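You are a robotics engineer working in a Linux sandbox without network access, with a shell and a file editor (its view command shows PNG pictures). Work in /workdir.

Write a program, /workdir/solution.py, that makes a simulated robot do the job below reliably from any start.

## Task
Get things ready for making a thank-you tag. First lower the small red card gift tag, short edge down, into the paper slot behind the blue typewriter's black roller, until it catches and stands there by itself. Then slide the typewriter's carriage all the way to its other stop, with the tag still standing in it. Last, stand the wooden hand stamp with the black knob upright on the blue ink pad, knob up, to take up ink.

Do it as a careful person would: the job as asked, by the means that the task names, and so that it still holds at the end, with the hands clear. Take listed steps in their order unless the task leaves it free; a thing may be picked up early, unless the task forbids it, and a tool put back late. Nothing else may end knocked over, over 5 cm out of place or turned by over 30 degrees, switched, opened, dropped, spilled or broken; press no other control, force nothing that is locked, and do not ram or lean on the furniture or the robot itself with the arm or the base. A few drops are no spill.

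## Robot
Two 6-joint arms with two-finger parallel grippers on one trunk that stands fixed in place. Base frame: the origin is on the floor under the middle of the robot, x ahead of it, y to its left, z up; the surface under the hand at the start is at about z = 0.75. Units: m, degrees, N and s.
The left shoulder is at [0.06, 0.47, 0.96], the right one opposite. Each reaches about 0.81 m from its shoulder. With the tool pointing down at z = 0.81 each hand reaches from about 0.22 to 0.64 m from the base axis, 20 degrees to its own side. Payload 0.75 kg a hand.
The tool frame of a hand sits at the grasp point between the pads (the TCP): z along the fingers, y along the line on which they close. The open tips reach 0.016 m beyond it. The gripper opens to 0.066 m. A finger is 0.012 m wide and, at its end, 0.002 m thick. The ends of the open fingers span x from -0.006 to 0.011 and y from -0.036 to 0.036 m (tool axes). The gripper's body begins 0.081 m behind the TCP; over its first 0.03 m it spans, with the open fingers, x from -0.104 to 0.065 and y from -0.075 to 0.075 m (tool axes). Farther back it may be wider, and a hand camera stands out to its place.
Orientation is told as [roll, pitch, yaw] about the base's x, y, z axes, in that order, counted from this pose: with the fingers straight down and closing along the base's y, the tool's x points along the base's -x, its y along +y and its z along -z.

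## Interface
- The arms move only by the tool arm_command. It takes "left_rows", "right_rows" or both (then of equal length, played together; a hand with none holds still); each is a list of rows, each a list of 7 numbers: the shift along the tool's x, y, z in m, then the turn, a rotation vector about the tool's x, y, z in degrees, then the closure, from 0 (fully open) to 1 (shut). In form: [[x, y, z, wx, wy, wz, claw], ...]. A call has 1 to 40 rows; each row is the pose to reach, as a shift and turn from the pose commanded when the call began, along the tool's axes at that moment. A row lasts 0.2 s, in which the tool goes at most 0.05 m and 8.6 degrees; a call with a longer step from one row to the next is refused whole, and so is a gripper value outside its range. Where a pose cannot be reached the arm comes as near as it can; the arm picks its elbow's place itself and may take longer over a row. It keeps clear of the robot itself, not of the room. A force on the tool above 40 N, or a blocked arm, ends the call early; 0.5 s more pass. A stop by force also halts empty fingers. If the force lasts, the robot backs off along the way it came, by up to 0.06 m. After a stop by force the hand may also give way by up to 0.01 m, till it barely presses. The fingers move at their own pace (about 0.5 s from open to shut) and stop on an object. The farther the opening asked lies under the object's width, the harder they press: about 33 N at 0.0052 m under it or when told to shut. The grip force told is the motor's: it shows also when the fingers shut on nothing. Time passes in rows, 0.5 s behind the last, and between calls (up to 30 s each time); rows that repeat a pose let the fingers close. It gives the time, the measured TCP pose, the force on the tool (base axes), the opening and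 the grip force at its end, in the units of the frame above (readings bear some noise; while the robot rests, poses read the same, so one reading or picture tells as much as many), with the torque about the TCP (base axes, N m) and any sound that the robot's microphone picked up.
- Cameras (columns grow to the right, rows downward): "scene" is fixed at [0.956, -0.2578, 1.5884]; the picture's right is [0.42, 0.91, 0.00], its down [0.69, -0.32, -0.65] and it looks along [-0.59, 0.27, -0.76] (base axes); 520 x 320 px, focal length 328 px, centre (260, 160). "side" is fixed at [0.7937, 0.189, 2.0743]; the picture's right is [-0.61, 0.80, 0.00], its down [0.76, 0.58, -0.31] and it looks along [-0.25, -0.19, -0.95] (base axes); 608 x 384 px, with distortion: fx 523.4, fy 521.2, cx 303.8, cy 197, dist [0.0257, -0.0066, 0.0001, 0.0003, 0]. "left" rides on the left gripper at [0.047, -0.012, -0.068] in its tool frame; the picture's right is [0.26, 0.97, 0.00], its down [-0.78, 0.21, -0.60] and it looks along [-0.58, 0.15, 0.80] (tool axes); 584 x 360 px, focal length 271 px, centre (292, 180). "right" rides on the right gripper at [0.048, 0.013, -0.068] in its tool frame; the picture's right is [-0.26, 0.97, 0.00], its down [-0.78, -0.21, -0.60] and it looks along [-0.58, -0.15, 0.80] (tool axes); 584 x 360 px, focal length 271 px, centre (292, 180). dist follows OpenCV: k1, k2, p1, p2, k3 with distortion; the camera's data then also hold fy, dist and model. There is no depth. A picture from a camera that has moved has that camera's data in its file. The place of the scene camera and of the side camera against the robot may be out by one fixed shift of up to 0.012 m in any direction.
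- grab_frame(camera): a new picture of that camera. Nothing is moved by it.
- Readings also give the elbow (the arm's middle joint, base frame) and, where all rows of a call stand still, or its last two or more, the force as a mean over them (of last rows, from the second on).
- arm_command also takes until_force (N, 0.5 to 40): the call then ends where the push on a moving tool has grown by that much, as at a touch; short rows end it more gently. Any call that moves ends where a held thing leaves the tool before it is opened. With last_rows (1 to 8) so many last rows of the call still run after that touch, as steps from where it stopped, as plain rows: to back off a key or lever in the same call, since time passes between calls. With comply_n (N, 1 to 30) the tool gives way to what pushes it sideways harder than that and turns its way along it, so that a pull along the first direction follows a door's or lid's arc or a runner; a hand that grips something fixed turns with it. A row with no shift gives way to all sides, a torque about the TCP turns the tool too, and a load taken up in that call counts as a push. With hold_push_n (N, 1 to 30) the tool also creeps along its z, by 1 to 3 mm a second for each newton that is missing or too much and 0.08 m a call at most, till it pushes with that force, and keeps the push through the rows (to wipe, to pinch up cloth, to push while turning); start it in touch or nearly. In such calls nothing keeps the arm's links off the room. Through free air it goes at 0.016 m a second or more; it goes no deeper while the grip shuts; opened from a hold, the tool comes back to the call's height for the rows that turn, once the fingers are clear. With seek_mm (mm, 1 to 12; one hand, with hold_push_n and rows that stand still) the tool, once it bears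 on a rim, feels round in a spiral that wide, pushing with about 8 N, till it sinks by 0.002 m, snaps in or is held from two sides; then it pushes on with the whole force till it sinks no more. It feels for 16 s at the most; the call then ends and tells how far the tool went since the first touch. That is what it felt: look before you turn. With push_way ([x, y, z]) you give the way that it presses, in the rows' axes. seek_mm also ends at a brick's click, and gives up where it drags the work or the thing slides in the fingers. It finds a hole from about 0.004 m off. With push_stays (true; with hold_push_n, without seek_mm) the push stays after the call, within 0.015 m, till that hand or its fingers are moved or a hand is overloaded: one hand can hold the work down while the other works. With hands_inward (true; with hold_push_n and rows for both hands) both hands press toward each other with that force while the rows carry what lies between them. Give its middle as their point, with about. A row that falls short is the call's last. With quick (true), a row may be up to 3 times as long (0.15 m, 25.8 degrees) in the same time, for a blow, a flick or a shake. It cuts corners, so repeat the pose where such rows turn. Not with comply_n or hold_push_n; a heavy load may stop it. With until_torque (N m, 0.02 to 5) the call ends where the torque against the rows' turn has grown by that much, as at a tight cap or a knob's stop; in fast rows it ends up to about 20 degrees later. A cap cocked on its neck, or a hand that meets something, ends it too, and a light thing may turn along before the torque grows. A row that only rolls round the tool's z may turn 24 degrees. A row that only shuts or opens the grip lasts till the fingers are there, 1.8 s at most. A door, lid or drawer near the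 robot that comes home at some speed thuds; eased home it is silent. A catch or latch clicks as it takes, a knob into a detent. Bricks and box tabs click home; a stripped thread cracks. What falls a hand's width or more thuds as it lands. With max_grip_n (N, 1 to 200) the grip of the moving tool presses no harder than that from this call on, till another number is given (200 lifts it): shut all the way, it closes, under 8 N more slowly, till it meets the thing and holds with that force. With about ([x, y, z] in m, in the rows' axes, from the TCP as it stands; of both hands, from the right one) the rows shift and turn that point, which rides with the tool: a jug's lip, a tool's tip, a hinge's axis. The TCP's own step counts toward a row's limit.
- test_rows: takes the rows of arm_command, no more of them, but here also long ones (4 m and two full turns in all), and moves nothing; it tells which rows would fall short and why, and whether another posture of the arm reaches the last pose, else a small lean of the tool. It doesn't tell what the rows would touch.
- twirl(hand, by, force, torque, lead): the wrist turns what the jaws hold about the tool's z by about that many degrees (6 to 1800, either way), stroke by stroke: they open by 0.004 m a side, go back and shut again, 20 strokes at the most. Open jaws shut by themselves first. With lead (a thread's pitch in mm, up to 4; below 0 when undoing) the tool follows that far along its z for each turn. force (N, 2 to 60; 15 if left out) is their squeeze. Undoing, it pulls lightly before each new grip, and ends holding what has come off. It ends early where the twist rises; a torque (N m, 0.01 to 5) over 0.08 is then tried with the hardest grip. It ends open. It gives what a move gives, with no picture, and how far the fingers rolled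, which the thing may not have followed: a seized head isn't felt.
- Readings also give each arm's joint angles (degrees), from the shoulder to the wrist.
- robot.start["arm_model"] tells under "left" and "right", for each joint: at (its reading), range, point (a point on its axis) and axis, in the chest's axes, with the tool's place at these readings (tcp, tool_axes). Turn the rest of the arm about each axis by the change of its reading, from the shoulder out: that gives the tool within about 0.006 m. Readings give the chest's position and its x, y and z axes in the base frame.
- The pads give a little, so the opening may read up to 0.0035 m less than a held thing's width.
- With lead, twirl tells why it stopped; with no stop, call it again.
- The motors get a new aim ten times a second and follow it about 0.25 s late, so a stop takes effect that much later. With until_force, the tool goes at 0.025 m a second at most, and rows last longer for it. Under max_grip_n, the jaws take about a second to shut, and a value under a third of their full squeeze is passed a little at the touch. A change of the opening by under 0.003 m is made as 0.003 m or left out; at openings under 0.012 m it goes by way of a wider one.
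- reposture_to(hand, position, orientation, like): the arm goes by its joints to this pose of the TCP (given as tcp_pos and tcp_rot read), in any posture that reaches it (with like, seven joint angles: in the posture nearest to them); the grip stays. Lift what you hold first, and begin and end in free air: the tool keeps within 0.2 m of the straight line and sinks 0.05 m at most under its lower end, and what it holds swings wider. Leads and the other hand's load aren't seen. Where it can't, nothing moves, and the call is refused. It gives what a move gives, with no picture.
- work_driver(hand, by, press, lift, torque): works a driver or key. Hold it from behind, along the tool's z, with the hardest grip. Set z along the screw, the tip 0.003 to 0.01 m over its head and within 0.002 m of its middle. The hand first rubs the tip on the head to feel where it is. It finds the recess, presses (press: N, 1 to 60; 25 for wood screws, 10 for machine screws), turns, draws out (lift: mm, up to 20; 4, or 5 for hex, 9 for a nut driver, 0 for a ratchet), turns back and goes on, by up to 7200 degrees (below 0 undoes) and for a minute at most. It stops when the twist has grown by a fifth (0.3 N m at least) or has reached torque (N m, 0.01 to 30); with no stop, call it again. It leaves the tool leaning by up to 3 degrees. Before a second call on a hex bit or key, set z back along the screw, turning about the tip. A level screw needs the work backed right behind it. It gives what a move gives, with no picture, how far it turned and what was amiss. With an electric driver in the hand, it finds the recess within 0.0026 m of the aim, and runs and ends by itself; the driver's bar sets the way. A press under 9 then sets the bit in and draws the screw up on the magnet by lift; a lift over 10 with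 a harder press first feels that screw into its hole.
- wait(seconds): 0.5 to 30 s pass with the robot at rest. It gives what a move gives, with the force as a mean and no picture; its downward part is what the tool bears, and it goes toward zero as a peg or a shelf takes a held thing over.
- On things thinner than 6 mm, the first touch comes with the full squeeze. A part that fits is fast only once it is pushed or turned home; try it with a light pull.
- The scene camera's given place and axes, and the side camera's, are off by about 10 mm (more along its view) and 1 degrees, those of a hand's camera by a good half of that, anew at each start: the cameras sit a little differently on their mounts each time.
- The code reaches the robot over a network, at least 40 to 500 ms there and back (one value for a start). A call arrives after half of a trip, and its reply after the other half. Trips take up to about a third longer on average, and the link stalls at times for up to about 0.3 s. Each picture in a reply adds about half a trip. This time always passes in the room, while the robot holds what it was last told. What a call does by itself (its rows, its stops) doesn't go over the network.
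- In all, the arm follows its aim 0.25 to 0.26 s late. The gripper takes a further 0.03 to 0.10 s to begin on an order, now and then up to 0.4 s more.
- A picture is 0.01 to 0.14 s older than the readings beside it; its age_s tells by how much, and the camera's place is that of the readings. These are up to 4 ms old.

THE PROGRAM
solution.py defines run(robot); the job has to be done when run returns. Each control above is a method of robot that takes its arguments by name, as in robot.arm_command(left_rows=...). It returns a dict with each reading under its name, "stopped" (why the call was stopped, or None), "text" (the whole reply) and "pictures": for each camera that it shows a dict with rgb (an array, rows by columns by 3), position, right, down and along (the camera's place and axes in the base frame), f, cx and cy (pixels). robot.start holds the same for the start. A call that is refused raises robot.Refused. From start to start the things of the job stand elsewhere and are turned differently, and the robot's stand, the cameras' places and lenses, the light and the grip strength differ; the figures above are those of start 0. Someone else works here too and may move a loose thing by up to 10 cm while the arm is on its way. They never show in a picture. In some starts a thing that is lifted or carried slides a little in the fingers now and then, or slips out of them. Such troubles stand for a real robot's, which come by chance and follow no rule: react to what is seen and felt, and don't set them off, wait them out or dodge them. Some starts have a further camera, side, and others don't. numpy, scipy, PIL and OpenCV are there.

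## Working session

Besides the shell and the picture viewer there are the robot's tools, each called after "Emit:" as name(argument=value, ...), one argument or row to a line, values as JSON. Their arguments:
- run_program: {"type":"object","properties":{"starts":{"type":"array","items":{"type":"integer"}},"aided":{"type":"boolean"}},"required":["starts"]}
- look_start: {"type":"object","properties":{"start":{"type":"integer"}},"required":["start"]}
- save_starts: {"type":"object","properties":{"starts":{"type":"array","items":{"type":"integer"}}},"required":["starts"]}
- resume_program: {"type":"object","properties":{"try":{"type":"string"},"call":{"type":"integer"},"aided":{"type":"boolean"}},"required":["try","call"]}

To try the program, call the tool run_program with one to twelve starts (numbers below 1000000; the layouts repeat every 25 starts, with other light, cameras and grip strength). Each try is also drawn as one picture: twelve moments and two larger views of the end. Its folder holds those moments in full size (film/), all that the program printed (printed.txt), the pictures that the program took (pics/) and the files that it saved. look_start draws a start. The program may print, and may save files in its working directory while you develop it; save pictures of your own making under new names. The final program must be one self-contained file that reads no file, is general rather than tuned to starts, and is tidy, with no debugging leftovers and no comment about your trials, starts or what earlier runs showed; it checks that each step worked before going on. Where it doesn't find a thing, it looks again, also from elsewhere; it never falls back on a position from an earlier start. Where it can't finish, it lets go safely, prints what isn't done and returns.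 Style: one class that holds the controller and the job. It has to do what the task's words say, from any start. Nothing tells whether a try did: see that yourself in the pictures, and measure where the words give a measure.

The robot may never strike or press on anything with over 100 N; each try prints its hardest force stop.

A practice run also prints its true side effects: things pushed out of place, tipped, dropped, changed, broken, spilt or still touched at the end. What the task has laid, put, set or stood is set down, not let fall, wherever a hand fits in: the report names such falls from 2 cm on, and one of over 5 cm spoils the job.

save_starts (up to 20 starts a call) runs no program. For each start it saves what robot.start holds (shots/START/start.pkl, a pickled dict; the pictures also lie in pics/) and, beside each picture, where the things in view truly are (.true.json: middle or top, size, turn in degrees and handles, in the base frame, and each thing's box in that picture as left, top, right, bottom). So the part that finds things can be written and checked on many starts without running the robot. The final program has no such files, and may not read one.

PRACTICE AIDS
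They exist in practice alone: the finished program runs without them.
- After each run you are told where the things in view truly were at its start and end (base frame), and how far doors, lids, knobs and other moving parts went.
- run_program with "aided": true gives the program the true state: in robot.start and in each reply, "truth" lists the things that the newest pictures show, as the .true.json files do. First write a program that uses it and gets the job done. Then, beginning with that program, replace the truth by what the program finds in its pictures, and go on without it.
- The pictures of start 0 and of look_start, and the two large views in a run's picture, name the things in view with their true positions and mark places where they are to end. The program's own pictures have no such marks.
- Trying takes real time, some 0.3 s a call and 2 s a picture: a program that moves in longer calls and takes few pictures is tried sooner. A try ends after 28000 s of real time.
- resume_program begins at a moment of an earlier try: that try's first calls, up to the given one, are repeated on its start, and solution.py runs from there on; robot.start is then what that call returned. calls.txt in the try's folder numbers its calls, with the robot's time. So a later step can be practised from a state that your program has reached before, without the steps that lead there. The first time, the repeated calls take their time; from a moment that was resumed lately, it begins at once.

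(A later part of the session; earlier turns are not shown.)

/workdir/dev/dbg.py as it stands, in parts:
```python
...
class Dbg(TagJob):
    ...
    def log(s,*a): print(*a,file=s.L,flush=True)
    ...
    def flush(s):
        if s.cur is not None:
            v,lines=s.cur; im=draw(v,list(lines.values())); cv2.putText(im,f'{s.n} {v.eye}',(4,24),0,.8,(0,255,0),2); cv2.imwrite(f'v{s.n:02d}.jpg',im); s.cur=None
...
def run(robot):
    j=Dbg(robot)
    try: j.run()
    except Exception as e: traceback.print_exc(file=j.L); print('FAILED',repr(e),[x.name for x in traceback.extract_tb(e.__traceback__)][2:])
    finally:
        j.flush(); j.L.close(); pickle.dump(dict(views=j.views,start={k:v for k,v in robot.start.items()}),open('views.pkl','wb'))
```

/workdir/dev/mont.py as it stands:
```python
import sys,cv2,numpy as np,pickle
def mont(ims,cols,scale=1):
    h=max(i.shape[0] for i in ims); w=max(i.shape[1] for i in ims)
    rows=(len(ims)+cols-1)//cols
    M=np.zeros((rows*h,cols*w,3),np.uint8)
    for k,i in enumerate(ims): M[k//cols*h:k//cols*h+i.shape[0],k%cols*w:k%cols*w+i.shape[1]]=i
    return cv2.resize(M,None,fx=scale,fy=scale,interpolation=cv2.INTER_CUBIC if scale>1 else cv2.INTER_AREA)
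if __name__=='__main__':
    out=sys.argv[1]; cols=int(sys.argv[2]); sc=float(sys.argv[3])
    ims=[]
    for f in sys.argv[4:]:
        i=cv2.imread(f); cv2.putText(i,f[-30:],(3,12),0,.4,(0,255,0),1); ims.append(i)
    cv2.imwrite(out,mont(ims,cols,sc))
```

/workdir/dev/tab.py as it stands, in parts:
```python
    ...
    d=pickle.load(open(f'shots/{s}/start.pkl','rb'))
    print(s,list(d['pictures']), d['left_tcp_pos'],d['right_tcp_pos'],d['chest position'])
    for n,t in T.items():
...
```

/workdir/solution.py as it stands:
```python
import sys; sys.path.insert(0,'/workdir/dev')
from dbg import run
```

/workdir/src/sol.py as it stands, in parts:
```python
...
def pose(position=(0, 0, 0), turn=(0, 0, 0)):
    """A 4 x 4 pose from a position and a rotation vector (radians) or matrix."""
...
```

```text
truly, at the end (base frame, m): gift tag middle [0.534, 0.035, 0.883], turned -90.0 degrees; typewriter paper slot top [0.536, 0.04, 0.833], turned -90.0 degrees; typewriter carriage middle [0.519, 0.042, 0.846], slid to 0.0899 (shut 0.0, open 0.09); thanks stamp middle [0.667, 0.216, 0.799], turned -146.0 degrees; blue ink pad middle [0.665, 0.217, 0.757], turned 18.0 degrees; gum arabic pot middle [0.58, -0.33, 0.784], turned -90.0 degrees; letter p key middle [0.357, -0.151, 0.81], slid to -0.0 (shut 0.0, open 0.009); digit 0 key middle [0.378, -0.14, 0.819], slid to -0.0 (shut 0.0, open 0.009); letter l key middle [0.336, -0.14, 0.801], slid to -0.0 (shut 0.0, open 0.009); letter o key middle [0.357, -0.129, 0.81], slid to -0.0 (shut 0.0, open 0.009); digit 9 key middle [0.378, -0.118, 0.819], slid to -0.0 (shut 0.0, open 0.009); letter k key middle [0.336, -0.118, 0.801], slid to -0.0 (shut 0.0, open 0.009); letter i key middle [0.357, -0.106, 0.81], slid to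 -0.0 (shut 0.0, open 0.009); digit 8 key middle [0.378, -0.095, 0.819], slid to -0.0 (shut 0.0, open 0.009); letter m key middle [0.315, -0.106, 0.792], slid to -0.0 (shut 0.0, open 0.009); letter j key middle [0.336, -0.095, 0.801], slid to -0.0 (shut 0.0, open 0.009)
truly, parts that move: typewriter carriage slides from 0 (shut) to 90 (open) mm: 0 at the start, 0 to 90 on the way, 89.9 at the end; digit 9 key slides from 0 (shut) to 9 (open) mm: -0 at the start, -0 to -0 on the way, -0 at the end; digit 0 key slides from 0 (shut) to 9 (open) mm: -0 at the start, -0 to -0 on the way, -0 at the end; digit 8 key slides from 0 (shut) to 9 (open) mm: -0 at the start, -0 to -0 on the way, -0 at the end; digit 7 key slides from 0 (shut) to 9 (open) mm: -0 at the start, -0 to -0 on the way, -0 at the end; letter o key slides from 0 (shut) to 9 (open) mm: -0 at the start, -0 to -0 on the way, -0 at the end; letter i key slides from 0 (shut) to 9 (open) mm: -0 at the start, -0 to -0 on the way, -0 at the end; letter p key slides from 0 (shut) to 9 (open) mm: -0 at the start, -0 to -0 on the way, -0 at the end
The job is done.

start 76: the program ran to its end; ended at 307 s after 130 calls; force stops 3, the hardest at 40 N; side effects: none; picture: runs/057_start76/film.png
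truly, at the start (base frame, m): gift tag middle [0.53, -0.28, 0.819], turned -90.0 degrees; typewriter paper slot top [0.486, 0.0, 0.833], turned -90.0 degrees; typewriter carriage middle [0.469, 0.002, 0.846], slid to 0.0 (shut 0.0, open 0.09); thanks stamp middle [0.422, 0.219, 0.784], turned 175.0 degrees; blue ink pad middle [0.568, 0.219, 0.757], turned 112.0 degrees; digit 9 key middle [0.328, -0.068, 0.819], slid to -0.0 (shut 0.0, open 0.009); digit 8 key middle [0.328, -0.045, 0.819], slid to -0.0 (shut 0.0, open 0.009); digit 0 key middle [0.328, -0.09, 0.819], slid to -0.0 (shut 0.0, open 0.009); digit 7 key middle [0.328, -0.023, 0.819], slid to -0.0 (shut 0.0, open 0.009); letter i key middle [0.307, -0.056, 0.81], slid to -0.0 (shut 0.0, open 0.009); letter o key middle [0.307, -0.079, 0.81], slid to -0.0 (shut 0.0, open 0.009); letter u key middle [0.307, -0.034, 0.81], slid to -0.0 (shut 0.0, open 0.009); letter p key middle [0.307, -0.101, 0.81], slid to -0.0 (shut 0.0, open 0.009); digit 6 key middle [0.328, 0.0, 0.819], slid to -0.0 (shut 0.0, open 0.009); letter y key middle [0.307, -0.011, 0.81], slid to -0.0 (shut 0.0, open 0.009); letter k key middle [0.286, -0.068, 0.801], slid to -0.0 (shut 0.0, open 0.009)
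truly, at the end (base frame, m): gift tag middle [0.485, 0.087, 0.883], turned -90.0 degrees; typewriter paper slot top [0.486, 0.091, 0.833], turned -90.0 degrees; typewriter carriage middle [0.469, 0.093, 0.846], slid to 0.09 (shut 0.0, open 0.09); thanks stamp middle [0.569, 0.219, 0.799], turned -158.0 degrees; blue ink pad middle [0.568, 0.219, 0.757], turned 112.0 degrees; gum arabic pot middle [0.53, -0.28, 0.784], turned -90.0 degrees; digit 1 key middle [0.328, 0.113, 0.819], slid to -0.0 (shut 0.0, open 0.009); letter q key middle [0.307, 0.102, 0.81], slid to -0.0 (shut 0.0, open 0.009); digit 2 key middle [0.328, 0.09, 0.819], slid to -0.0 (shut 0.0, open 0.009); letter p key middle [0.308, -0.101, 0.81], slid to -0.0 (shut 0.0, open 0.009); digit 0 key middle [0.329, -0.09, 0.819], slid to -0.0 (shut 0.0, open 0.009); letter a key middle [0.286, 0.09, 0.801], slid to -0.0 (shut 0.0, open 0.009); letter w key middle [0.307, 0.079, 0.81], slid to -0.0 (shut 0.0, open 0.009); digit 3 key middle [0.328, 0.068, 0.819], slid to -0.0 (shut 0.0, open 0.009); letter l key middle [0.287, -0.09, 0.801], slid to -0.0 (shut 0.0, open 0.009); letter o key middle [0.308, -0.078, 0.81], slid to -0.0 (shut 0.0, open 0.009)
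truly, parts that move: typewriter carriage slides from 0 (shut) to 90 (open) mm: 0 at the start, 0 to 90 on the way, 90 at the end; digit 9 key slides from 0 (shut) to 9 (open) mm: -0 at the start, -0 to -0 on the way, -0 at the end; digit 8 key slides from 0 (shut) to 9 (open) mm: -0 at the start, -0 to -0 on the way, -0 at the end; digit 0 key slides from 0 (shut) to 9 (open) mm: -0 at the start, -0 to -0 on the way, -0 at the end; digit 7 key slides from 0 (shut) to 9 (open) mm: -0 at the start, -0 to -0 on the way, -0 at the end; letter i key slides from 0 (shut) to 9 (open) mm: -0 at the start, -0 to -0 on the way, -0 at the end; letter o key slides from 0 (shut) to 9 (open) mm: -0 at the start, -0 to -0 on the way, -0 at the end; letter u key slides from 0 (shut) to 9 (open) mm: -0 at the start, -0 to -0 on the way, -0 at the end
The job is done.

start 77: the program ran to its end; ended at 305 s after 130 calls; force stops 0; side effects: none; picture: runs/057_start77/film.png
truly, at the start (base frame, m): gift tag middle [0.53, -0.33, 0.819], turned -90.0 degrees; typewriter paper slot top [0.486, -0.05, 0.833], turned -90.0 degrees; typewriter carriage middle [0.469, -0.048, 0.846], slid to 0.0 (shut 0.0, open 0.09); thanks stamp middle [0.394, 0.252, 0.784], turned 5.0 degrees; blue ink pad middle [0.546, 0.185, 0.757], turned 49.0 degrees; digit 8 key middle [0.328, -0.095, 0.819], slid to -0.0 (shut 0.0, open 0.009); digit 7 key middle [0.328, -0.072, 0.819], slid to -0.0 (shut 0.0, open 0.009); digit 9 key middle [0.328, -0.117, 0.819], slid to -0.0 (shut 0.0, open 0.009); digit 6 key middle [0.328, -0.05, 0.819], slid to -0.0 (shut 0.0, open 0.009); digit 0 key middle [0.328, -0.14, 0.819], slid to -0.0 (shut 0.0, open 0.009); digit 5 key middle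 [0.328, -0.027, 0.819], slid to -0.0 (shut 0.0, open 0.009); letter u key middle [0.307, -0.084, 0.81], slid to -0.0 (shut 0.0, open 0.009); letter i key middle [0.307, -0.106, 0.81], slid to -0.0 (shut 0.0, open 0.009); letter y key middle [0.307, -0.061, 0.81], slid to -0.0 (shut 0.0, open 0.009); digit 4 key middle [0.328, -0.005, 0.819], slid to -0.0 (shut 0.0, open 0.009); letter o key middle [0.307, -0.129, 0.81], slid to -0.0 (shut 0.0, open 0.009)
truly, at the end (base frame, m): gift tag middle [0.484, 0.034, 0.883], turned -90.0 degrees; typewriter paper slot top [0.486, 0.04, 0.833], turned -90.0 degrees; typewriter carriage middle [0.469, 0.042, 0.846], slid to 0.09 (shut 0.0, open 0.09); thanks stamp middle [0.563, 0.187, 0.799], turned 49.0 degrees; blue ink pad middle [0.546, 0.185, 0.757], turned 49.0 degrees; gum arabic pot middle [0.53, -0.33, 0.784], turned -90.0 degrees; letter p key middle [0.307, -0.151, 0.81], slid to -0.0 (shut 0.0, open 0.009); digit 0 key middle [0.328, -0.14, 0.819], slid to -0.0 (shut 0.0, open 0.009); letter o key middle [0.307, -0.129, 0.81], slid to -0.0 (shut 0.0, open 0.009); digit 9 key middle [0.328, -0.117, 0.819], slid to -0.0 (shut 0.0, open 0.009); letter l key middle [0.286, -0.14, 0.801], slid to -0.0 (shut 0.0, open 0.009); letter i key middle [0.307, -0.106, 0.81], slid to -0.0 (shut 0.0, open 0.009); letter k key middle [0.286, -0.117, 0.801], slid to -0.0 (shut 0.0, open 0.009); digit 8 key middle [0.328, -0.095, 0.819], slid to -0.0 (shut 0.0, open 0.009); letter j key middle [0.286, -0.095, 0.801], slid to -0.0 (shut 0.0, open 0.009); letter u key middle [0.307, -0.084, 0.81], slid to -0.0 (shut 0.0, open 0.009)
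truly, parts that move: typewriter carriage slides from 0 (shut) to 90 (open) mm: 0 at the start, 0 to 90 on the way, 90 at the end; digit 8 key slides from 0 (shut) to 9 (open) mm: -0 at the start, -0 to -0 on the way, -0 at the end; digit 7 key slides from 0 (shut) to 9 (open) mm: -0 at the start, -0 to -0 on the way, -0 at the end; digit 9 key slides from 0 (shut) to 9 (open) mm: -0 at the start, -0 to -0 on the way, -0 at the end; digit 6 key slides from 0 (shut) to 9 (open) mm: -0 at the start, -0 to -0 on the way, -0 at the end; digit 0 key slides from 0 (shut) to 9 (open) mm: -0 at the start, -0 to -0 on the way, -0 at the end; digit 5 key slides from 0 (shut) to 9 (open) mm: -0 at the start, -0 to -0 on the way, -0 at the end; letter u key slides from 0 (shut) to 9 (open) mm: -0 at the start, -0 to -0 on the way, -0 at the end
The job is done.

start 78: the program ran to its end; ended at 236 s after 124 calls; force stops 1, the hardest at 40 N; side effects: none; picture: runs/057_start78/film.png
truly, at the start (base frame, m): gift tag middle [0.53, -0.33, 0.819], turned -90.0 degrees; typewriter paper slot top [0.486, -0.05, 0.833], turned -90.0 degrees; typewriter carriage middle [0.469, -0.048, 0.846], slid to 0.0 (shut 0.0, open 0.09); thanks stamp middle [0.378, 0.185, 0.784], turned -127.0 degrees; blue ink pad middle [0.562, 0.267, 0.757], turned 142.0 degrees; digit 8 key middle [0.328, -0.095, 0.819], slid to -0.0 (shut 0.0, open 0.009); digit 9 key middle [0.328, -0.118, 0.819], slid to -0.0 (shut 0.0, open 0.009); digit 7 key middle [0.328, -0.073, 0.819], slid to -0.0 (shut 0.0, open 0.009); digit 0 key middle [0.328, -0.14, 0.819], slid to -0.0 (shut 0.0, open 0.009); digit 6 key middle [0.328, -0.05, 0.819], slid to -0.0 (shut 0.0, open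 0.009); letter i key middle [0.307, -0.106, 0.81], slid to -0.0 (shut 0.0, open 0.009); letter u key middle [0.307, -0.084, 0.81], slid to -0.0 (shut 0.0, open 0.009); letter o key middle [0.307, -0.129, 0.81], slid to -0.0 (shut 0.0, open 0.009); letter y key middle [0.307, -0.061, 0.81], slid to -0.0 (shut 0.0, open 0.009); digit 5 key middle [0.328, -0.028, 0.819], slid to -0.0 (shut 0.0, open 0.009); letter p key middle [0.307, -0.151, 0.81], slid to -0.0 (shut 0.0, open 0.009)
truly, at the end (base frame, m): gift tag middle [0.489, 0.037, 0.883], turned -90.0 degrees; typewriter paper slot top [0.486, 0.04, 0.833], turned -90.0 degrees; typewriter carriage middle [0.469, 0.042, 0.846], slid to 0.09 (shut 0.0, open 0.09); thanks stamp middle [0.565, 0.267, 0.799], turned -53.0 degrees; blue ink pad middle [0.563, 0.267, 0.757], turned 142.0 degrees; gum arabic pot middle [0.53, -0.33, 0.784], turned -90.0 degrees; letter p key middle [0.307, -0.151, 0.81], slid to -0.0 (shut 0.0, open 0.009); digit 0 key middle [0.328, -0.14, 0.819], slid to -0.0 (shut 0.0, open 0.009); letter o key middle [0.307, -0.129, 0.81], slid to -0.0 (shut 0.0, open 0.009); letter l key middle [0.286, -0.14, 0.801], slid to -0.0 (shut 0.0, open 0.009); digit 9 key middle [0.328, -0.118, 0.819], slid to -0.0 (shut 0.0, open 0.009); letter k key middle [0.286, -0.118, 0.801], slid to -0.0 (shut 0.0, open 0.009); letter i key middle [0.307, -0.106, 0.81], slid to -0.0 (shut 0.0, open 0.009); digit 8 key middle [0.328, -0.095, 0.819], slid to -0.0 (shut 0.0, open 0.009); letter j key middle [0.286, -0.095, 0.801], slid to -0.0 (shut 0.0, open 0.009); letter m key middle [0.265, -0.106, 0.792], slid to -0.0 (shut 0.0, open 0.009)
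truly, parts that move: typewriter carriage slides from 0 (shut) to 90 (open) mm: 0 at the start, 0 to 90 on the way, 90 at the end; digit 8 key slides from 0 (shut) to 9 (open) mm: -0 at the start, -0 to -0 on the way, -0 at the end; digit 9 key slides from 0 (shut) to 9 (open) mm: -0 at the start, -0 to -0 on the way, -0 at the end; digit 7 key slides from 0 (shut) to 9 (open) mm: -0 at the start, -0 to -0 on the way, -0 at the end; digit 0 key slides from 0 (shut) to 9 (open) mm: -0 at the start, -0 to -0 on the way, -0 at the end; digit 6 key slides from 0 (shut) to 9 (open) mm: -0 at the start, -0 to -0 on the way, -0 at the end; letter i key slides from 0 (shut) to 9 (open) mm: -0 at the start, -0 to -0 on the way, -0 at the end; letter u key slides from 0 (shut) to 9 (open) mm: -0 at the start, -0 to -0 on the way, -0 at the end
The job is done.

start 79: the program ran to its end; ended at 229 s after 130 calls; force stops 0; side effects: none; picture: runs/057_start79/film.png
truly, at the start (base frame, m): gift tag middle [0.53, -0.33, 0.819], turned -90.0 degrees; typewriter paper slot top [0.486, -0.05, 0.833], turned -90.0 degrees; typewriter carriage middle [0.469, -0.048, 0.846], slid to 0.0 (shut 0.0, open 0.09); thanks stamp middle [0.325, 0.329, 0.784], turned -9.0 degrees; blue ink pad middle [0.612, 0.247, 0.757], turned -18.0 degrees; digit 7 key middle [0.328, -0.073, 0.819], slid to -0.0 (shut 0.0, open 0.009); digit 6 key middle [0.328, -0.05, 0.819], slid to -0.0 (shut 0.0, open 0.009); digit 8 key middle [0.328, -0.095, 0.819], slid to -0.0 (shut 0.0, open 0.009); digit 5 key middle [0.328, -0.028, 0.819], slid to -0.0 (shut 0.0, open 0.009); digit 9 key middle [0.328, -0.118, 0.819], slid to -0.0 (shut 0.0, open 0.009); letter y key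 middle [0.307, -0.061, 0.81], slid to -0.0 (shut 0.0, open 0.009); letter u key middle [0.307, -0.084, 0.81], slid to -0.0 (shut 0.0, open 0.009); letter t key middle [0.307, -0.039, 0.81], slid to -0.0 (shut 0.0, open 0.009); digit 4 key middle [0.328, -0.005, 0.819], slid to -0.0 (shut 0.0, open 0.009); letter i key middle [0.307, -0.106, 0.81], slid to -0.0 (shut 0.0, open 0.009); digit 0 key middle [0.328, -0.14, 0.819], slid to -0.0 (shut 0.0, open 0.009)
truly, at the end (base frame, m): gift tag middle [0.489, 0.036, 0.883], turned -90.0 degrees; typewriter paper slot top [0.486, 0.04, 0.833], turned -90.0 degrees; typewriter carriage middle [0.469, 0.042, 0.846], slid to 0.09 (shut 0.0, open 0.09); thanks stamp middle [0.612, 0.247, 0.799], turned 147.0 degrees; blue ink pad middle [0.612, 0.247, 0.757], turned -18.0 degrees; gum arabic pot middle [0.53, -0.33, 0.784], turned -90.0 degrees; letter p key middle [0.307, -0.151, 0.81], slid to -0.0 (shut 0.0, open 0.009); digit 0 key middle [0.328, -0.14, 0.819], slid to -0.0 (shut 0.0, open 0.009); letter o key middle [0.307, -0.129, 0.81], slid to -0.0 (shut 0.0, open 0.009); letter l key middle [0.286, -0.14, 0.801], slid to -0.0 (shut 0.0, open 0.009); digit 9 key middle [0.328, -0.118, 0.819], slid to -0.0 (shut 0.0, open 0.009); letter k key middle [0.286, -0.118, 0.801], slid to -0.0 (shut 0.0, open 0.009); letter i key middle [0.307, -0.106, 0.81], slid to -0.0 (shut 0.0, open 0.009); digit 8 key middle [0.328, -0.095, 0.819], slid to -0.0 (shut 0.0, open 0.009); letter j key middle [0.286, -0.095, 0.801], slid to -0.0 (shut 0.0, open 0.009); letter m key middle [0.265, -0.106, 0.792], slid to -0.0 (shut 0.0, open 0.009)
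truly, parts that move: typewriter carriage slides from 0 (shut) to 90 (open) mm: 0 at the start, 0 to 90 on the way, 90 at the end; digit 7 key slides from 0 (shut) to 9 (open) mm: -0 at the start, -0 to -0 on the way, -0 at the end; digit 6 key slides from 0 (shut) to 9 (open) mm: -0 at the start, -0 to -0 on the way, -0 at the end; digit 8 key slides from 0 (shut) to 9 (open) mm: -0 at the start, -0 to -0 on the way, -0 at the end; digit 5 key slides from 0 (shut) to 9 (open) mm: -0 at the start, -0 to -0 on the way, -0 at the end; digit 9 key slides from 0 (shut) to 9 (open) mm: -0 at the start, -0 to -0 on the way, -0 at the end; letter y key slides from 0 (shut) to 9 (open) mm: -0 at the start, -0 to -0 on the way, -0 at the end; letter u key slides from 0 (shut) to 9 (open) mm: -0 at the start, -0 to -0 on the way, -0 at the end
The job is done.

start 80: the program ran to its end; ended at 229 s after 133 calls; force stops 1, the hardest at 40 N; side effects: none; picture: runs/057_start80/film.png
truly, at the start (base frame, m): gift tag middle [0.53, -0.33, 0.819], turned -90.0 degrees; typewriter paper slot top [0.486, -0.05, 0.833], turned -90.0 degrees; typewriter carriage middle [0.469, -0.048, 0.846], slid to 0.0 (shut 0.0, open 0.09); thanks stamp middle [0.327, 0.297, 0.784], turned 153.0 degrees; blue ink pad middle [0.467, 0.386, 0.757], turned -17.0 degrees; digit 6 key middle [0.328, -0.05, 0.819], slid to -0.0 (shut 0.0, open 0.009); digit 5 key middle [0.328, -0.027, 0.819], slid to -0.0 (shut 0.0, open 0.009); digit 7 key middle [0.328, -0.072, 0.819], slid to -0.0 (shut 0.0, open 0.009); digit 4 key middle [0.328, -0.005, 0.819], slid to -0.0 (shut 0.0, open 0.009); letter t key middle [0.307, -0.039, 0.81], slid to -0.0 (shut 0.0, open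 0.009); digit 8 key middle [0.328, -0.095, 0.819], slid to -0.0 (shut 0.0, open 0.009); digit 3 key middle [0.328, 0.018, 0.819], slid to -0.0 (shut 0.0, open 0.009); letter y key middle [0.307, -0.061, 0.81], slid to -0.0 (shut 0.0, open 0.009); letter r key middle [0.307, -0.016, 0.81], slid to -0.0 (shut 0.0, open 0.009); letter u key middle [0.307, -0.084, 0.81], slid to -0.0 (shut 0.0, open 0.009); letter e key middle [0.307, 0.006, 0.81], slid to -0.0 (shut 0.0, open 0.009)
truly, at the end (base frame, m): gift tag middle [0.489, 0.037, 0.883], turned -90.0 degrees; typewriter paper slot top [0.486, 0.04, 0.833], turned -90.0 degrees; typewriter carriage middle [0.469, 0.042, 0.846], slid to 0.09 (shut 0.0, open 0.09); thanks stamp middle [0.467, 0.387, 0.799], turned 179.0 degrees; blue ink pad middle [0.467, 0.386, 0.757], turned -17.0 degrees; gum arabic pot middle [0.53, -0.33, 0.784], turned -91.0 degrees; digit 0 key middle [0.328, -0.14, 0.819], slid to -0.0 (shut 0.0, open 0.009); letter p key middle [0.307, -0.151, 0.81], slid to -0.0 (shut 0.0, open 0.009); letter o key middle [0.307, -0.129, 0.81], slid to -0.0 (shut 0.0, open 0.009); digit 9 key middle [0.328, -0.117, 0.819], slid to -0.0 (shut 0.0, open 0.009); letter l key middle [0.286, -0.14, 0.801], slid to -0.0 (shut 0.0, open 0.009); letter i key middle [0.307, -0.106, 0.81], slid to -0.0 (shut 0.0, open 0.009); letter k key middle [0.286, -0.117, 0.801], slid to -0.0 (shut 0.0, open 0.009); digit 8 key middle [0.328, -0.095, 0.819], slid to -0.0 (shut 0.0, open 0.009); letter u key middle [0.307, -0.084, 0.81], slid to -0.0 (shut 0.0, open 0.009); letter j key middle [0.286, -0.095, 0.801], slid to -0.0 (shut 0.0, open 0.009)
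truly, parts that move: typewriter carriage slides from 0 (shut) to 90 (open) mm: 0 at the start, 0 to 90 on the way, 90 at the end; digit 6 key slides from 0 (shut) to 9 (open) mm: -0 at the start, -0 to -0 on the way, -0 at the end; digit 5 key slides from 0 (shut) to 9 (open) mm: -0 at the start, -0 to -0 on the way, -0 at the end; digit 7 key slides from 0 (shut) to 9 (open) mm: -0 at the start, -0 to -0 on the way, -0 at the end; digit 4 key slides from 0 (shut) to 9 (open) mm: -0 at the start, -0 to -0 on the way, -0 at the end; letter t key slides from 0 (shut) to 9 (open) mm: -0 at the start, -0 to -0 on the way, -0 at the end; digit 8 key slides from 0 (shut) to 9 (open) mm: -0 at the start, -0 to -0 on the way, -0 at the end; digit 3 key slides from 0 (shut) to 9 (open) mm: -0 at the start, -0 to -0 on the way, -0 at the end
The job is done.
```

```bash
cd /workdir && cat > dev/x_moved.py <<'EOF'
from dbg import *
class M(Dbg):
    def __init__(s,r):
        super().__init__(r); s.did=set(); s.rng=np.random.default_rng(int(abs(r.start['left_tcp_pos'][0])*1e5))
    def corrupt(s,name,far,turn,lo=0,hi=360):
        if name in s.did: return
        s.did.add(name); b=s.bodies[name]; a=np.radians(s.rng.uniform(lo,hi)); d=s.rng.uniform(0.4,1)*far
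        b.anchor=pose((d*np.cos(a),d*np.sin(a),0))@b.anchor@pose(turn=(0,0,np.radians(s.rng.uniform(-turn,turn))))
        print('corrupt',name,round(d,3),round(np.degrees(a)),end='; '); s.log('CORRUPT',name,d,a)
    def seek(s,hand,name):
        super().seek(hand,name)
        if name=='tag': s.corrupt('tag',0.08,20,200,380)
    def take_stamp(s):
        s.corrupt('stamp',0.09,30,20,160); super().take_stamp()
    def set_stamp(s):
        s.corrupt('pad',0.09,30,20,160); super().set_stamp()
    def lower_tag(s):
        s.corrupt('typewriter',0.06,6); super().lower_tag()
def run(robot):
    j=M(robot)
    try: j.run()
    except Exception as e: traceback.print_exc(file=j.L); print('FAILED',repr(e),[x.name for x in traceback.extract_tb(e.__traceback__)][2:])
    finally:
        j.flush(); j.L.close(); pickle.dump(dict(views=j.views,start={k:v for k,v in robot.start.items()}),open('views.pkl','wb'))
EOF
printf "import sys; sys.path.insert(0,'/workdir/dev')\nfrom x_moved import run\n" > solution.py && cat solution.py
```

```text
import sys; sys.path.insert(0,'/workdir/dev')
from x_moved import run
```

Emit:
run_program(
  starts=[81,82,83,84],
)

```text
start 81: the program ran to its end; ended at 337 s after 169 calls; force stops 1, the hardest at 40 N; side effects: none; picture: runs/058_start81/film.png
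truly, at the start (base frame, m): gift tag middle [0.53, -0.33, 0.819], turned -90.0 degrees; typewriter paper slot top [0.486, -0.05, 0.833], turned -90.0 degrees; typewriter carriage middle [0.469, -0.048, 0.846], slid to 0.0 (shut 0.0, open 0.09); thanks stamp middle [0.31, 0.379, 0.784], turned -95.0 degrees; blue ink pad middle [0.5, 0.383, 0.757], turned 175.0 degrees; digit 8 key middle [0.328, -0.095, 0.819], slid to -0.0 (shut 0.0, open 0.009); digit 7 key middle [0.328, -0.073, 0.819], slid to -0.0 (shut 0.0, open 0.009); digit 9 key middle [0.328, -0.118, 0.819], slid to -0.0 (shut 0.0, open 0.009); digit 6 key middle [0.328, -0.05, 0.819], slid to -0.0 (shut 0.0, open 0.009); digit 0 key middle [0.328, -0.14, 0.819], slid to -0.0 (shut 0.0, open 0.009); digit 5 key middle [0.328, -0.028, 0.819], slid to -0.0 (shut 0.0, open 0.009); letter u key middle [0.307, -0.084, 0.81], slid to -0.0 (shut 0.0, open 0.009); letter i key middle [0.307, -0.106, 0.81], slid to -0.0 (shut 0.0, open 0.009); letter y key middle [0.307, -0.061, 0.81], slid to -0.0 (shut 0.0, open 0.009); letter o key middle [0.307, -0.129, 0.81], slid to -0.0 (shut 0.0, open 0.009); digit 4 key middle [0.328, -0.005, 0.819], slid to -0.0 (shut 0.0, open 0.009)
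truly, at the end (base frame, m): gift tag middle [0.484, 0.037, 0.883], turned -90.0 degrees; typewriter paper slot top [0.486, 0.04, 0.833], turned -90.0 degrees; typewriter carriage middle [0.469, 0.042, 0.846], slid to 0.09 (shut 0.0, open 0.09); thanks stamp middle [0.502, 0.384, 0.799], turned -5.0 degrees; blue ink pad middle [0.5, 0.383, 0.757], turned 175.0 degrees; gum arabic pot middle [0.53, -0.33, 0.784], turned -90.0 degrees; letter p key middle [0.307, -0.151, 0.81], slid to -0.0 (shut 0.0, open 0.009); digit 0 key middle [0.328, -0.14, 0.819], slid to -0.0 (shut 0.0, open 0.009); letter o key middle [0.307, -0.129, 0.81], slid to -0.0 (shut 0.0, open 0.009); digit 9 key middle [0.328, -0.117, 0.819], slid to -0.0 (shut 0.0, open 0.009); letter l key middle [0.286, -0.14, 0.801], slid to -0.0 (shut 0.0, open 0.009); letter i key middle [0.307, -0.106, 0.81], slid to -0.0 (shut 0.0, open 0.009); letter k key middle [0.286, -0.118, 0.801], slid to -0.0 (shut 0.0, open 0.009); digit 8 key middle [0.328, -0.095, 0.819], slid to -0.0 (shut 0.0, open 0.009); letter j key middle [0.286, -0.095, 0.801], slid to -0.0 (shut 0.0, open 0.009); letter u key middle [0.307, -0.084, 0.81], slid to -0.0 (shut 0.0, open 0.009)
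truly, parts that move: typewriter carriage slides from 0 (shut) to 90 (open) mm: 0 at the start, 0 to 90 on the way, 90 at the end; digit 8 key slides from 0 (shut) to 9 (open) mm: -0 at the start, -0 to -0 on the way, -0 at the end; digit 7 key slides from 0 (shut) to 9 (open) mm: -0 at the start, -0 to -0 on the way, -0 at the end; digit 9 key slides from 0 (shut) to 9 (open) mm: -0 at the start, -0 to -0 on the way, -0 at the end; digit 6 key slides from 0 (shut) to 9 (open) mm: -0 at the start, -0 to -0 on the way, -0 at the end; digit 0 key slides from 0 (shut) to 9 (open) mm: -0 at the start, -0 to -0 on the way, -0 at the end; digit 5 key slides from 0 (shut) to 9 (open) mm: -0 at the start, -0 to -0 on the way, -0 at the end; letter u key slides from 0 (shut) to 9 (open) mm: -0 at the start, -0 to -0 on the way, -0 at the end
corrupt tag 0.042 299; corrupt typewriter 0.058 7; [insert_tag pic 15] Setback: the typewriter does not show where it was.
corrupt stamp 0.04 67; [ink_stamp pic 42] Setback: the stamp is not where it was.
corrupt pad 0.084 60; [ink_stamp pic 52] Setback: the pad is not where it was.
The job is done.

start 82: the program ran to its end; ended at 397 s after 224 calls; force stops 0; side effects: none; picture: runs/058_start82/film.png
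truly, at the start (base frame, m): gift tag middle [0.58, -0.33, 0.819], turned -90.0 degrees; typewriter paper slot top [0.536, -0.05, 0.833], turned -90.0 degrees; typewriter carriage middle [0.519, -0.048, 0.846], slid to 0.0 (shut 0.0, open 0.09); thanks stamp middle [0.452, 0.22, 0.784], turned -128.0 degrees; blue ink pad middle [0.665, 0.221, 0.757], turned -44.0 degrees; digit 7 key middle [0.378, -0.072, 0.819], slid to -0.0 (shut 0.0, open 0.009); digit 8 key middle [0.378, -0.095, 0.819], slid to -0.0 (shut 0.0, open 0.009); digit 6 key middle [0.378, -0.05, 0.819], slid to -0.0 (shut 0.0, open 0.009); digit 9 key middle [0.378, -0.117, 0.819], slid to -0.0 (shut 0.0, open 0.009); digit 5 key middle [0.378, -0.027, 0.819], slid to -0.0 (shut 0.0, open 0.009); letter u key middle [0.357, -0.084, 0.81], slid to -0.0 (shut 0.0, open 0.009); letter y key middle [0.357, -0.061, 0.81], slid to -0.0 (shut 0.0, open 0.009); digit 0 key middle [0.378, -0.14, 0.819], slid to -0.0 (shut 0.0, open 0.009); letter i key middle [0.357, -0.106, 0.81], slid to -0.0 (shut 0.0, open 0.009); letter t key middle [0.357, -0.039, 0.81], slid to -0.0 (shut 0.0, open 0.009); digit 4 key middle [0.378, -0.005, 0.819], slid to -0.0 (shut 0.0, open 0.009)
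truly, at the end (base frame, m): gift tag middle [0.539, 0.035, 0.883], turned -90.0 degrees; typewriter paper slot top [0.536, 0.04, 0.833], turned -90.0 degrees; typewriter carriage middle [0.519, 0.042, 0.846], slid to 0.09 (shut 0.0, open 0.09); thanks stamp middle [0.665, 0.219, 0.799], turned -105.0 degrees; blue ink pad middle [0.665, 0.221, 0.757], turned -44.0 degrees; gum arabic pot middle [0.58, -0.33, 0.784], turned -90.0 degrees; letter p key middle [0.357, -0.151, 0.81], slid to -0.0 (shut 0.0, open 0.009); digit 0 key middle [0.378, -0.14, 0.819], slid to -0.0 (shut 0.0, open 0.009); letter l key middle [0.336, -0.14, 0.801], slid to -0.0 (shut 0.0, open 0.009); letter o key middle [0.357, -0.129, 0.81], slid to -0.0 (shut 0.0, open 0.009); digit 9 key middle [0.378, -0.117, 0.819], slid to -0.0 (shut 0.0, open 0.009); letter k key middle [0.336, -0.117, 0.801], slid to -0.0 (shut 0.0, open 0.009); letter i key middle [0.357, -0.106, 0.81], slid to -0.0 (shut 0.0, open 0.009); digit 8 key middle [0.378, -0.095, 0.819], slid to -0.0 (shut 0.0, open 0.009); letter m key middle [0.315, -0.106, 0.792], slid to -0.0 (shut 0.0, open 0.009); letter j key middle [0.336, -0.095, 0.801], slid to -0.0 (shut 0.0, open 0.009)
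truly, parts that move: typewriter carriage slides from 0 (shut) to 90 (open) mm: 0 at the start, 0 to 90 on the way, 90 at the end; digit 7 key slides from 0 (shut) to 9 (open) mm: -0 at the start, -0 to -0 on the way, -0 at the end; digit 8 key slides from 0 (shut) to 9 (open) mm: -0 at the start, -0 to -0 on the way, -0 at the end; digit 6 key slides from 0 (shut) to 9 (open) mm: -0 at the start, -0 to -0 on the way, -0 at the end; digit 9 key slides from 0 (shut) to 9 (open) mm: -0 at the start, -0 to -0 on the way, -0 at the end; digit 5 key slides from 0 (shut) to 9 (open) mm: -0 at the start, -0 to -0 on the way, -0 at the end; letter u key slides from 0 (shut) to 9 (open) mm: -0 at the start, -0 to -0 on the way, -0 at the end; letter y key slides from 0 (shut) to 9 (open) mm: -0 at the start, -0 to -0 on the way, -0 at the end
corrupt tag 0.035 249; [insert_tag pic 10] Setback: the tag is not where it was.
corrupt typewriter 0.027 284; [insert_tag pic 19] Setback: the typewriter does not show where it was.
corrupt stamp 0.075 71; [ink_stamp pic 48] Setback: the stamp is not where it was.
corrupt pad 0.042 121; [ink_stamp pic 62] Setback: the stamp does not stand upright on the pad.
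The job is done.

start 83: the program ran to its end; ended at 349 s after 167 calls; force stops 0; side effects: none; picture: runs/058_start83/film.png
truly, at the start (base frame, m): gift tag middle [0.53, -0.33, 0.819], turned -90.0 degrees; typewriter paper slot top [0.486, -0.05, 0.833], turned -90.0 degrees; typewriter carriage middle [0.469, -0.048, 0.846], slid to 0.0 (shut 0.0, open 0.09); thanks stamp middle [0.333, 0.181, 0.784], turned -110.0 degrees; blue ink pad middle [0.519, 0.255, 0.757], turned -25.0 degrees; digit 9 key middle [0.328, -0.117, 0.819], slid to -0.0 (shut 0.0, open 0.009); digit 0 key middle [0.328, -0.14, 0.819], slid to -0.0 (shut 0.0, open 0.009); digit 8 key middle [0.328, -0.095, 0.819], slid to -0.0 (shut 0.0, open 0.009); digit 7 key middle [0.328, -0.072, 0.819], slid to -0.0 (shut 0.0, open 0.009); letter o key middle [0.307, -0.129, 0.81], slid to -0.0 (shut 0.0, open 0.009); letter i key middle [0.307, -0.106, 0.81], slid to -0.0 (shut 0.0, open 0.009); letter p key middle [0.307, -0.151, 0.81], slid to -0.0 (shut 0.0, open 0.009); digit 6 key middle [0.328, -0.05, 0.819], slid to -0.0 (shut 0.0, open 0.009); letter u key middle [0.307, -0.084, 0.81], slid to -0.0 (shut 0.0, open 0.009); letter y key middle [0.307, -0.061, 0.81], slid to -0.0 (shut 0.0, open 0.009); digit 5 key middle [0.328, -0.027, 0.819], slid to -0.0 (shut 0.0, open 0.009)
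truly, at the end (base frame, m): gift tag middle [0.489, 0.034, 0.883], turned -90.0 degrees; typewriter paper slot top [0.486, 0.04, 0.833], turned -90.0 degrees; typewriter carriage middle [0.469, 0.042, 0.846], slid to 0.09 (shut 0.0, open 0.09); thanks stamp middle [0.518, 0.253, 0.799], turned -10.0 degrees; blue ink pad middle [0.519, 0.255, 0.757], turned -25.0 degrees; gum arabic pot middle [0.53, -0.33, 0.784], turned -90.0 degrees; letter p key middle [0.307, -0.151, 0.81], slid to -0.0 (shut 0.0, open 0.009); digit 0 key middle [0.328, -0.14, 0.819], slid to -0.0 (shut 0.0, open 0.009); letter o key middle [0.307, -0.129, 0.81], slid to -0.0 (shut 0.0, open 0.009); letter l key middle [0.286, -0.14, 0.801], slid to -0.0 (shut 0.0, open 0.009); digit 9 key middle [0.328, -0.117, 0.819], slid to -0.0 (shut 0.0, open 0.009); letter i key middle [0.307, -0.106, 0.81], slid to -0.0 (shut 0.0, open 0.009); letter k key middle [0.286, -0.117, 0.801], slid to -0.0 (shut 0.0, open 0.009); digit 8 key middle [0.328, -0.095, 0.819], slid to -0.0 (shut 0.0, open 0.009); letter j key middle [0.286, -0.095, 0.801], slid to -0.0 (shut 0.0, open 0.009); letter u key middle [0.307, -0.084, 0.81], slid to -0.0 (shut 0.0, open 0.009)
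truly, parts that move: typewriter carriage slides from 0 (shut) to 90 (open) mm: 0 at the start, 0 to 90 on the way, 90 at the end; digit 9 key slides from 0 (shut) to 9 (open) mm: -0 at the start, -0 to -0 on the way, -0 at the end; digit 0 key slides from 0 (shut) to 9 (open) mm: -0 at the start, -0 to -0 on the way, -0 at the end; digit 8 key slides from 0 (shut) to 9 (open) mm: -0 at the start, -0 to -0 on the way, -0 at the end; digit 7 key slides from 0 (shut) to 9 (open) mm: -0 at the start, -0 to -0 on the way, -0 at the end; letter o key slides from 0 (shut) to 9 (open) mm: -0 at the start, -0 to -0 on the way, -0 at the end; letter i key slides from 0 (shut) to 9 (open) mm: -0 at the start, -0 to -0 on the way, -0 at the end; letter p key slides from 0 (shut) to 9 (open) mm: -0 at the start, -0 to -0 on the way, -0 at the end
corrupt tag 0.035 366; corrupt typewriter 0.06 120; [insert_tag pic 15] Setback: the typewriter does not show where it was.
corrupt stamp 0.058 65; [take_stamp_early pic 40] Setback: the stamp is not where it was.
corrupt pad 0.053 127; [ink_stamp pic 54] Setback: the pad is not where it was.
The job is done.

start 84: the program ran to its end; ended at 349 s after 183 calls; force stops 0; side effects: none; picture: runs/058_start84/film.png
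truly, at the start (base frame, m): gift tag middle [0.53, -0.33, 0.819], turned -90.0 degrees; typewriter paper slot top [0.486, -0.05, 0.833], turned -90.0 degrees; typewriter carriage middle [0.469, -0.048, 0.846], slid to 0.0 (shut 0.0, open 0.09); thanks stamp middle [0.382, 0.171, 0.784], turned -120.0 degrees; blue ink pad middle [0.577, 0.358, 0.757], turned 115.0 degrees; digit 8 key middle [0.328, -0.095, 0.819], slid to -0.0 (shut 0.0, open 0.009); digit 9 key middle [0.328, -0.117, 0.819], slid to -0.0 (shut 0.0, open 0.009); digit 7 key middle [0.328, -0.072, 0.819], slid to -0.0 (shut 0.0, open 0.009); digit 0 key middle [0.328, -0.14, 0.819], slid to -0.0 (shut 0.0, open 0.009); digit 6 key middle [0.328, -0.05, 0.819], slid to -0.0 (shut 0.0, open 0.009); letter i key middle [0.307, -0.106, 0.81], slid to -0.0 (shut 0.0, open 0.009); letter u key middle [0.307, -0.084, 0.81], slid to -0.0 (shut 0.0, open 0.009); letter o key middle [0.307, -0.129, 0.81], slid to -0.0 (shut 0.0, open 0.009); digit 5 key middle [0.328, -0.027, 0.819], slid to -0.0 (shut 0.0, open 0.009); letter y key middle [0.307, -0.061, 0.81], slid to -0.0 (shut 0.0, open 0.009); letter p key middle [0.307, -0.151, 0.81], slid to -0.0 (shut 0.0, open 0.009)
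truly, at the end (base frame, m): gift tag middle [0.489, 0.036, 0.883], turned -90.0 degrees; typewriter paper slot top [0.486, 0.04, 0.833], turned -90.0 degrees; typewriter carriage middle [0.469, 0.042, 0.846], slid to 0.09 (shut 0.0, open 0.09); thanks stamp middle [0.578, 0.357, 0.799], turned -49.0 degrees; blue ink pad middle [0.577, 0.358, 0.757], turned 115.0 degrees; gum arabic pot middle [0.53, -0.33, 0.784], turned -90.0 degrees; letter p key middle [0.307, -0.151, 0.81], slid to -0.0 (shut 0.0, open 0.009); digit 0 key middle [0.328, -0.14, 0.819], slid to -0.0 (shut 0.0, open 0.009); letter o key middle [0.307, -0.129, 0.81], slid to -0.0 (shut 0.0, open 0.009); letter l key middle [0.286, -0.14, 0.801], slid to -0.0 (shut 0.0, open 0.009); digit 9 key middle [0.328, -0.117, 0.819], slid to -0.0 (shut 0.0, open 0.009); letter k key middle [0.286, -0.117, 0.801], slid to -0.0 (shut 0.0, open 0.009); letter i key middle [0.307, -0.106, 0.81], slid to -0.0 (shut 0.0, open 0.009); digit 8 key middle [0.328, -0.095, 0.819], slid to -0.0 (shut 0.0, open 0.009); letter j key middle [0.286, -0.095, 0.801], slid to -0.0 (shut 0.0, open 0.009); letter u key middle [0.307, -0.084, 0.81], slid to -0.0 (shut 0.0, open 0.009)
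truly, parts that move: typewriter carriage slides from 0 (shut) to 90 (open) mm: 0 at the start, 0 to 90 on the way, 90 at the end; digit 8 key slides from 0 (shut) to 9 (open) mm: -0 at the start, -0 to -0 on the way, -0 at the end; digit 9 key slides from 0 (shut) to 9 (open) mm: -0 at the start, -0 to -0 on the way, -0 at the end; digit 7 key slides from 0 (shut) to 9 (open) mm: -0 at the start, -0 to -0 on the way, -0 at the end; digit 0 key slides from 0 (shut) to 9 (open) mm: -0 at the start, -0 to -0 on the way, -0 at the end; digit 6 key slides from 0 (shut) to 9 (open) mm: -0 at the start, -0 to -0 on the way, -0 at the end; letter i key slides from 0 (shut) to 9 (open) mm: -0 at the start, -0 to -0 on the way, -0 at the end; letter u key slides from 0 (shut) to 9 (open) mm: -0 at the start, -0 to -0 on the way, -0 at the end
corrupt tag 0.063 246; [insert_tag pic 10] Setback: the tag is not where it was.
corrupt typewriter 0.027 303; [insert_tag pic 19] Setback: the typewriter does not show where it was.
corrupt stamp 0.065 84; [take_stamp_early pic 42] Setback: the stamp is not where it was.
corrupt pad 0.082 22; [ink_stamp pic 56] Setback: the pad is not where it was.
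The job is done.
```

```bash
cd /workdir && grep -A45 "CORRUPT pad" runs/058_start82/log.txt | cut -c1-170; python dev/mont.py /tmp/m.png 3 0.6 $(for i in 57 58 59 60 61 62; do echo runs/058_start82/v$i.jpg; done)
```

```text
CORRUPT pad 0.04182063813013913 2.1083819093129708
l swing   619   294   991 | e   0.0   0.0   0.0 0.0 | q     8    34    59    32    69   -62 | lag  0.02  0.33  0.84  0.04  0.04 -0.43 | F   -22     2    -6  t 288 
PIC 57 left set_stamp set_stamp
   refi stamp      0.96 616.8 296.1 936.4 rot   1.4   0.2  68.8 err   1.1  -1.6  -0.8   0.8   1.4  -1.1 | q   0.6   0.1  -0.2  -0.8   0.6  -1.6 | h   2.9  -0.7   0.5  -0.
l glide   621   295   895 | e  -1.0   1.0  -2.3 0.5 | q     8    39    71    37    54   -73 | lag  0.11  0.33 -0.30 -0.80  0.67  0.55 | F     2    -0     5  t 290 
PIC 58 left set_stamp set_stamp
   refi stamp      0.95 618.7 296.9 837.6 rot   0.6   0.3  69.0 err   1.0  -1.7  -0.8   0.7   1.5  -1.1 | q   0.6   0.1  -0.2  -0.8   0.6  -1.6 | h   2.9  -0.7   0.5  -0.
l glide   632   274   862 | e  -0.3  -0.0  -0.8 0.4 | q    10    44    67    37    52   -72 | lag -0.19  0.43  0.48 -0.56  0.87  0.13 | F   -18     4     1  t 292 
PIC 59 left set_stamp set_stamp
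   refi stamp      0.91 629.9 275.2 806.4 rot   0.2   0.7  69.2 err   0.9  -1.6  -0.7   0.4   1.7  -1.1 | q   0.6   0.1  -0.2  -0.8   0.6  -1.6 | h   2.9  -0.7   0.5  -0.
l glide   642   254   829 | e  -0.2  -0.9  -1.0 0.5 | q    12    49    63    37    48   -71 | lag  0.03  0.14  1.20 -0.24 -0.21  0.01 | F   -20     4     4  t 294 
PIC 60 left set_stamp set_stamp
   refi stamp      0.90 641.1 254.6 773.1 rot  -0.2  -0.0  69.2 err   0.8  -1.6  -0.8   0.4   1.8  -1.3 | q   0.6   0.1  -0.2  -0.8   0.6  -1.6 | h   2.9  -0.7   0.5  -0.
l glide   642   254   814 | e   3.2  -1.1   4.9 1.0 | q    12    51    63    38    47   -73 | lag  0.11  0.01  0.70 -0.04 -0.21 -0.07 | F    -9     3     6  t 296 
l relax   645   253   819 | e   0.3  -0.3   0.3 0.3 | q    12    51    63    39    47   -73 | lag -0.01  1.36  0.18 -0.14  0.02  0.15 | F     4    -1    -0  t 297 
l grip 0.044 0.0435 0.1 F     5    -1    -1 
l glide   624   293   896 | e  -1.7  -0.1  -8.5 1.0 | q     8    39    71    37    53   -73 | lag  0.19  3.12 -0.31 -0.44 -0.21  0.12 | F    21    -5    -5  t 300 
l glide   624   293   896 | e  -1.7   1.1  -4.1 0.8 | q     8    39    71    38    54   -73 | lag -0.01  3.13 -0.15 -0.31  0.52  0.09 | F    21    -3    -4  t 301 
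l glide   622   294  1000 | e  -0.6  -0.7   2.9 0.5 | q     8    33    59    32    68   -62 | lag  0.01  2.49  1.42 -0.05 -0.69 -0.22 | F     2     0    -7  t 303 
l swing   512   295  1000 | e   1.4   0.2 -20.4 2.7 | q    20    17    84     1    63     2 | lag -0.15  2.60 -0.34  0.20  0.46 -0.35 | F    17    -6     1  t 304 
PIC 61 left seek seek
   fit  typewriter 0.00 531.9 -53.0 751.5 rot   0.0  -0.1  -0.5 | q   0.6   0.1  -0.2  -0.8   0.6  -1.6 | h   2.9  -0.7   0.5  -0.3   1.3  -0.2
   refi pad        0.98 661.0 221.6 747.1 rot   0.3  -0.1 136.3 | q   0.6   0.1  -0.2  -0.8   0.6  -1.6 | h   4.0   0.3  -0.3  -0.5   1.3  -0.5
l swing   512   295  1000 | e  -0.6   1.4 -19.7 2.8 | q    20    17    84     1    63     2 | lag -0.07  2.17  0.16 -0.17  0.45  0.11 | F     8    -3    -3  t 307 
PIC 62 left seek seek
   fit  typewriter 0.00 531.9 -53.0 751.5 rot   0.0  -0.1  -0.5 | q   0.6   0.1  -0.2  -0.8   0.6  -1.6 | h   4.0   0.3  -0.3  -0.5   1.3  -0.5
   refi stamp      0.98 642.5 255.3 762.5 rot  -0.3  -0.0  70.2 | q   0.6   0.0  -0.2  -0.8   0.6  -1.6 | h   4.8   0.1   0.0  -0.3   1.3  -0.4
TROUBLE Trouble('the stamp does not stand upright on the pad') ['ink_stamp']
REGROUP Trouble('the stamp does not stand upright on the pad')
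l glide   511   297  1000 | e   0.3  -1.0   3.7 0.2 | q    21    16    81     1    67     2 | lag  0.02  2.66  0.60 -0.15  0.03  0.34 | F     3    -0    -7  t 309 
l swing   380   420  1000 | e   3.4  -2.1 -10.2 1.5 | q     8    -3   107     1    75    10 | lag  0.31  2.06 -0.31 -0.06 -0.29  0.12 | F    14    -3    -0  t 310 
r swing   380  -420  1000 | e  -0.8  -0.8  -6.2 1.0 | q     8    -5   108     4    75     7 | lag -0.02  0.75  0.39 -0.17 -0.13 -0.05 | F     1    -0     0  t 311 
PIC 63 scene regroup look_round
   fit  typewriter 0.91 531.5 -52.9 751.4 rot   0.0  -0.0  -0.5 | q  -1.9  -6.9  13.6  -0.0   0.9   0.5 | h 
   fit  carriage   0.97 travel 91.1 | q  -2.0  -6.4  13.6  -0.1   0.9   0.5 | h 
   refi pad        0.99 661.7 221.0 746.6 rot   0.3  -0.2 135.9 | q  -2.2  -6.0  13.6  -0.1   0.9   0.5 | h 
   refi stamp      1.00 644.7 255.4 762.3 rot  -0.3  -0.1  70.1 | q  -2.4  -6.0  13.9  -0.1   0.9   0.4 | h 
PIC 64 side regroup look_round
   fit  typewriter 0.97 531.4 -52.9 751.5 rot   0.0  -0.0  -0.5 | q   6.7   1.1  16.3   0.4  -0.5   0.6 | h 
   fit  carriage   0.93 travel 91.1 | q   7.6   0.9  16.1   0.4  -0.6   0.6 | h 
   refi pad        0.85 662.5 220.0 746.8 rot   0.3  -0.2 136.0 | q   7.6   0.9  16.1   0.4  -0.6   0.6 | h 
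   refi stamp      0.80 646.7 254.8 762.5 rot  -0.1  -0.2  69.9 | q   7.4   1.1  16.1   0.4  -0.6   0.6 | h 
r swing   381  -122  1001 | e  -0.1  -2.6  -6.7 0.8 | q    44    30    61     7    98    45 | lag -0.24  0.21  1.02  0.04 -0.38 -0.26 | F   -16   -15    -7  t 317 
PIC 65 right regroup sight_typewriter
   fit  typewriter 0.95 531.2 -53.1 751.4 rot   0.0  -0.0  -0.5 | q   0.7   0.4  -0.2  -3.3   2.3   1.5 | h  -0.3   0.4  -0.7   0.3   0.2   0.0
   fit  carriage   0.90 travel 91.0 | q   0.7   0.6  -0.4  -3.3   2.4   1.4 | h  -0.4   0.6  -1.0   0.3   0.3   0.0
```

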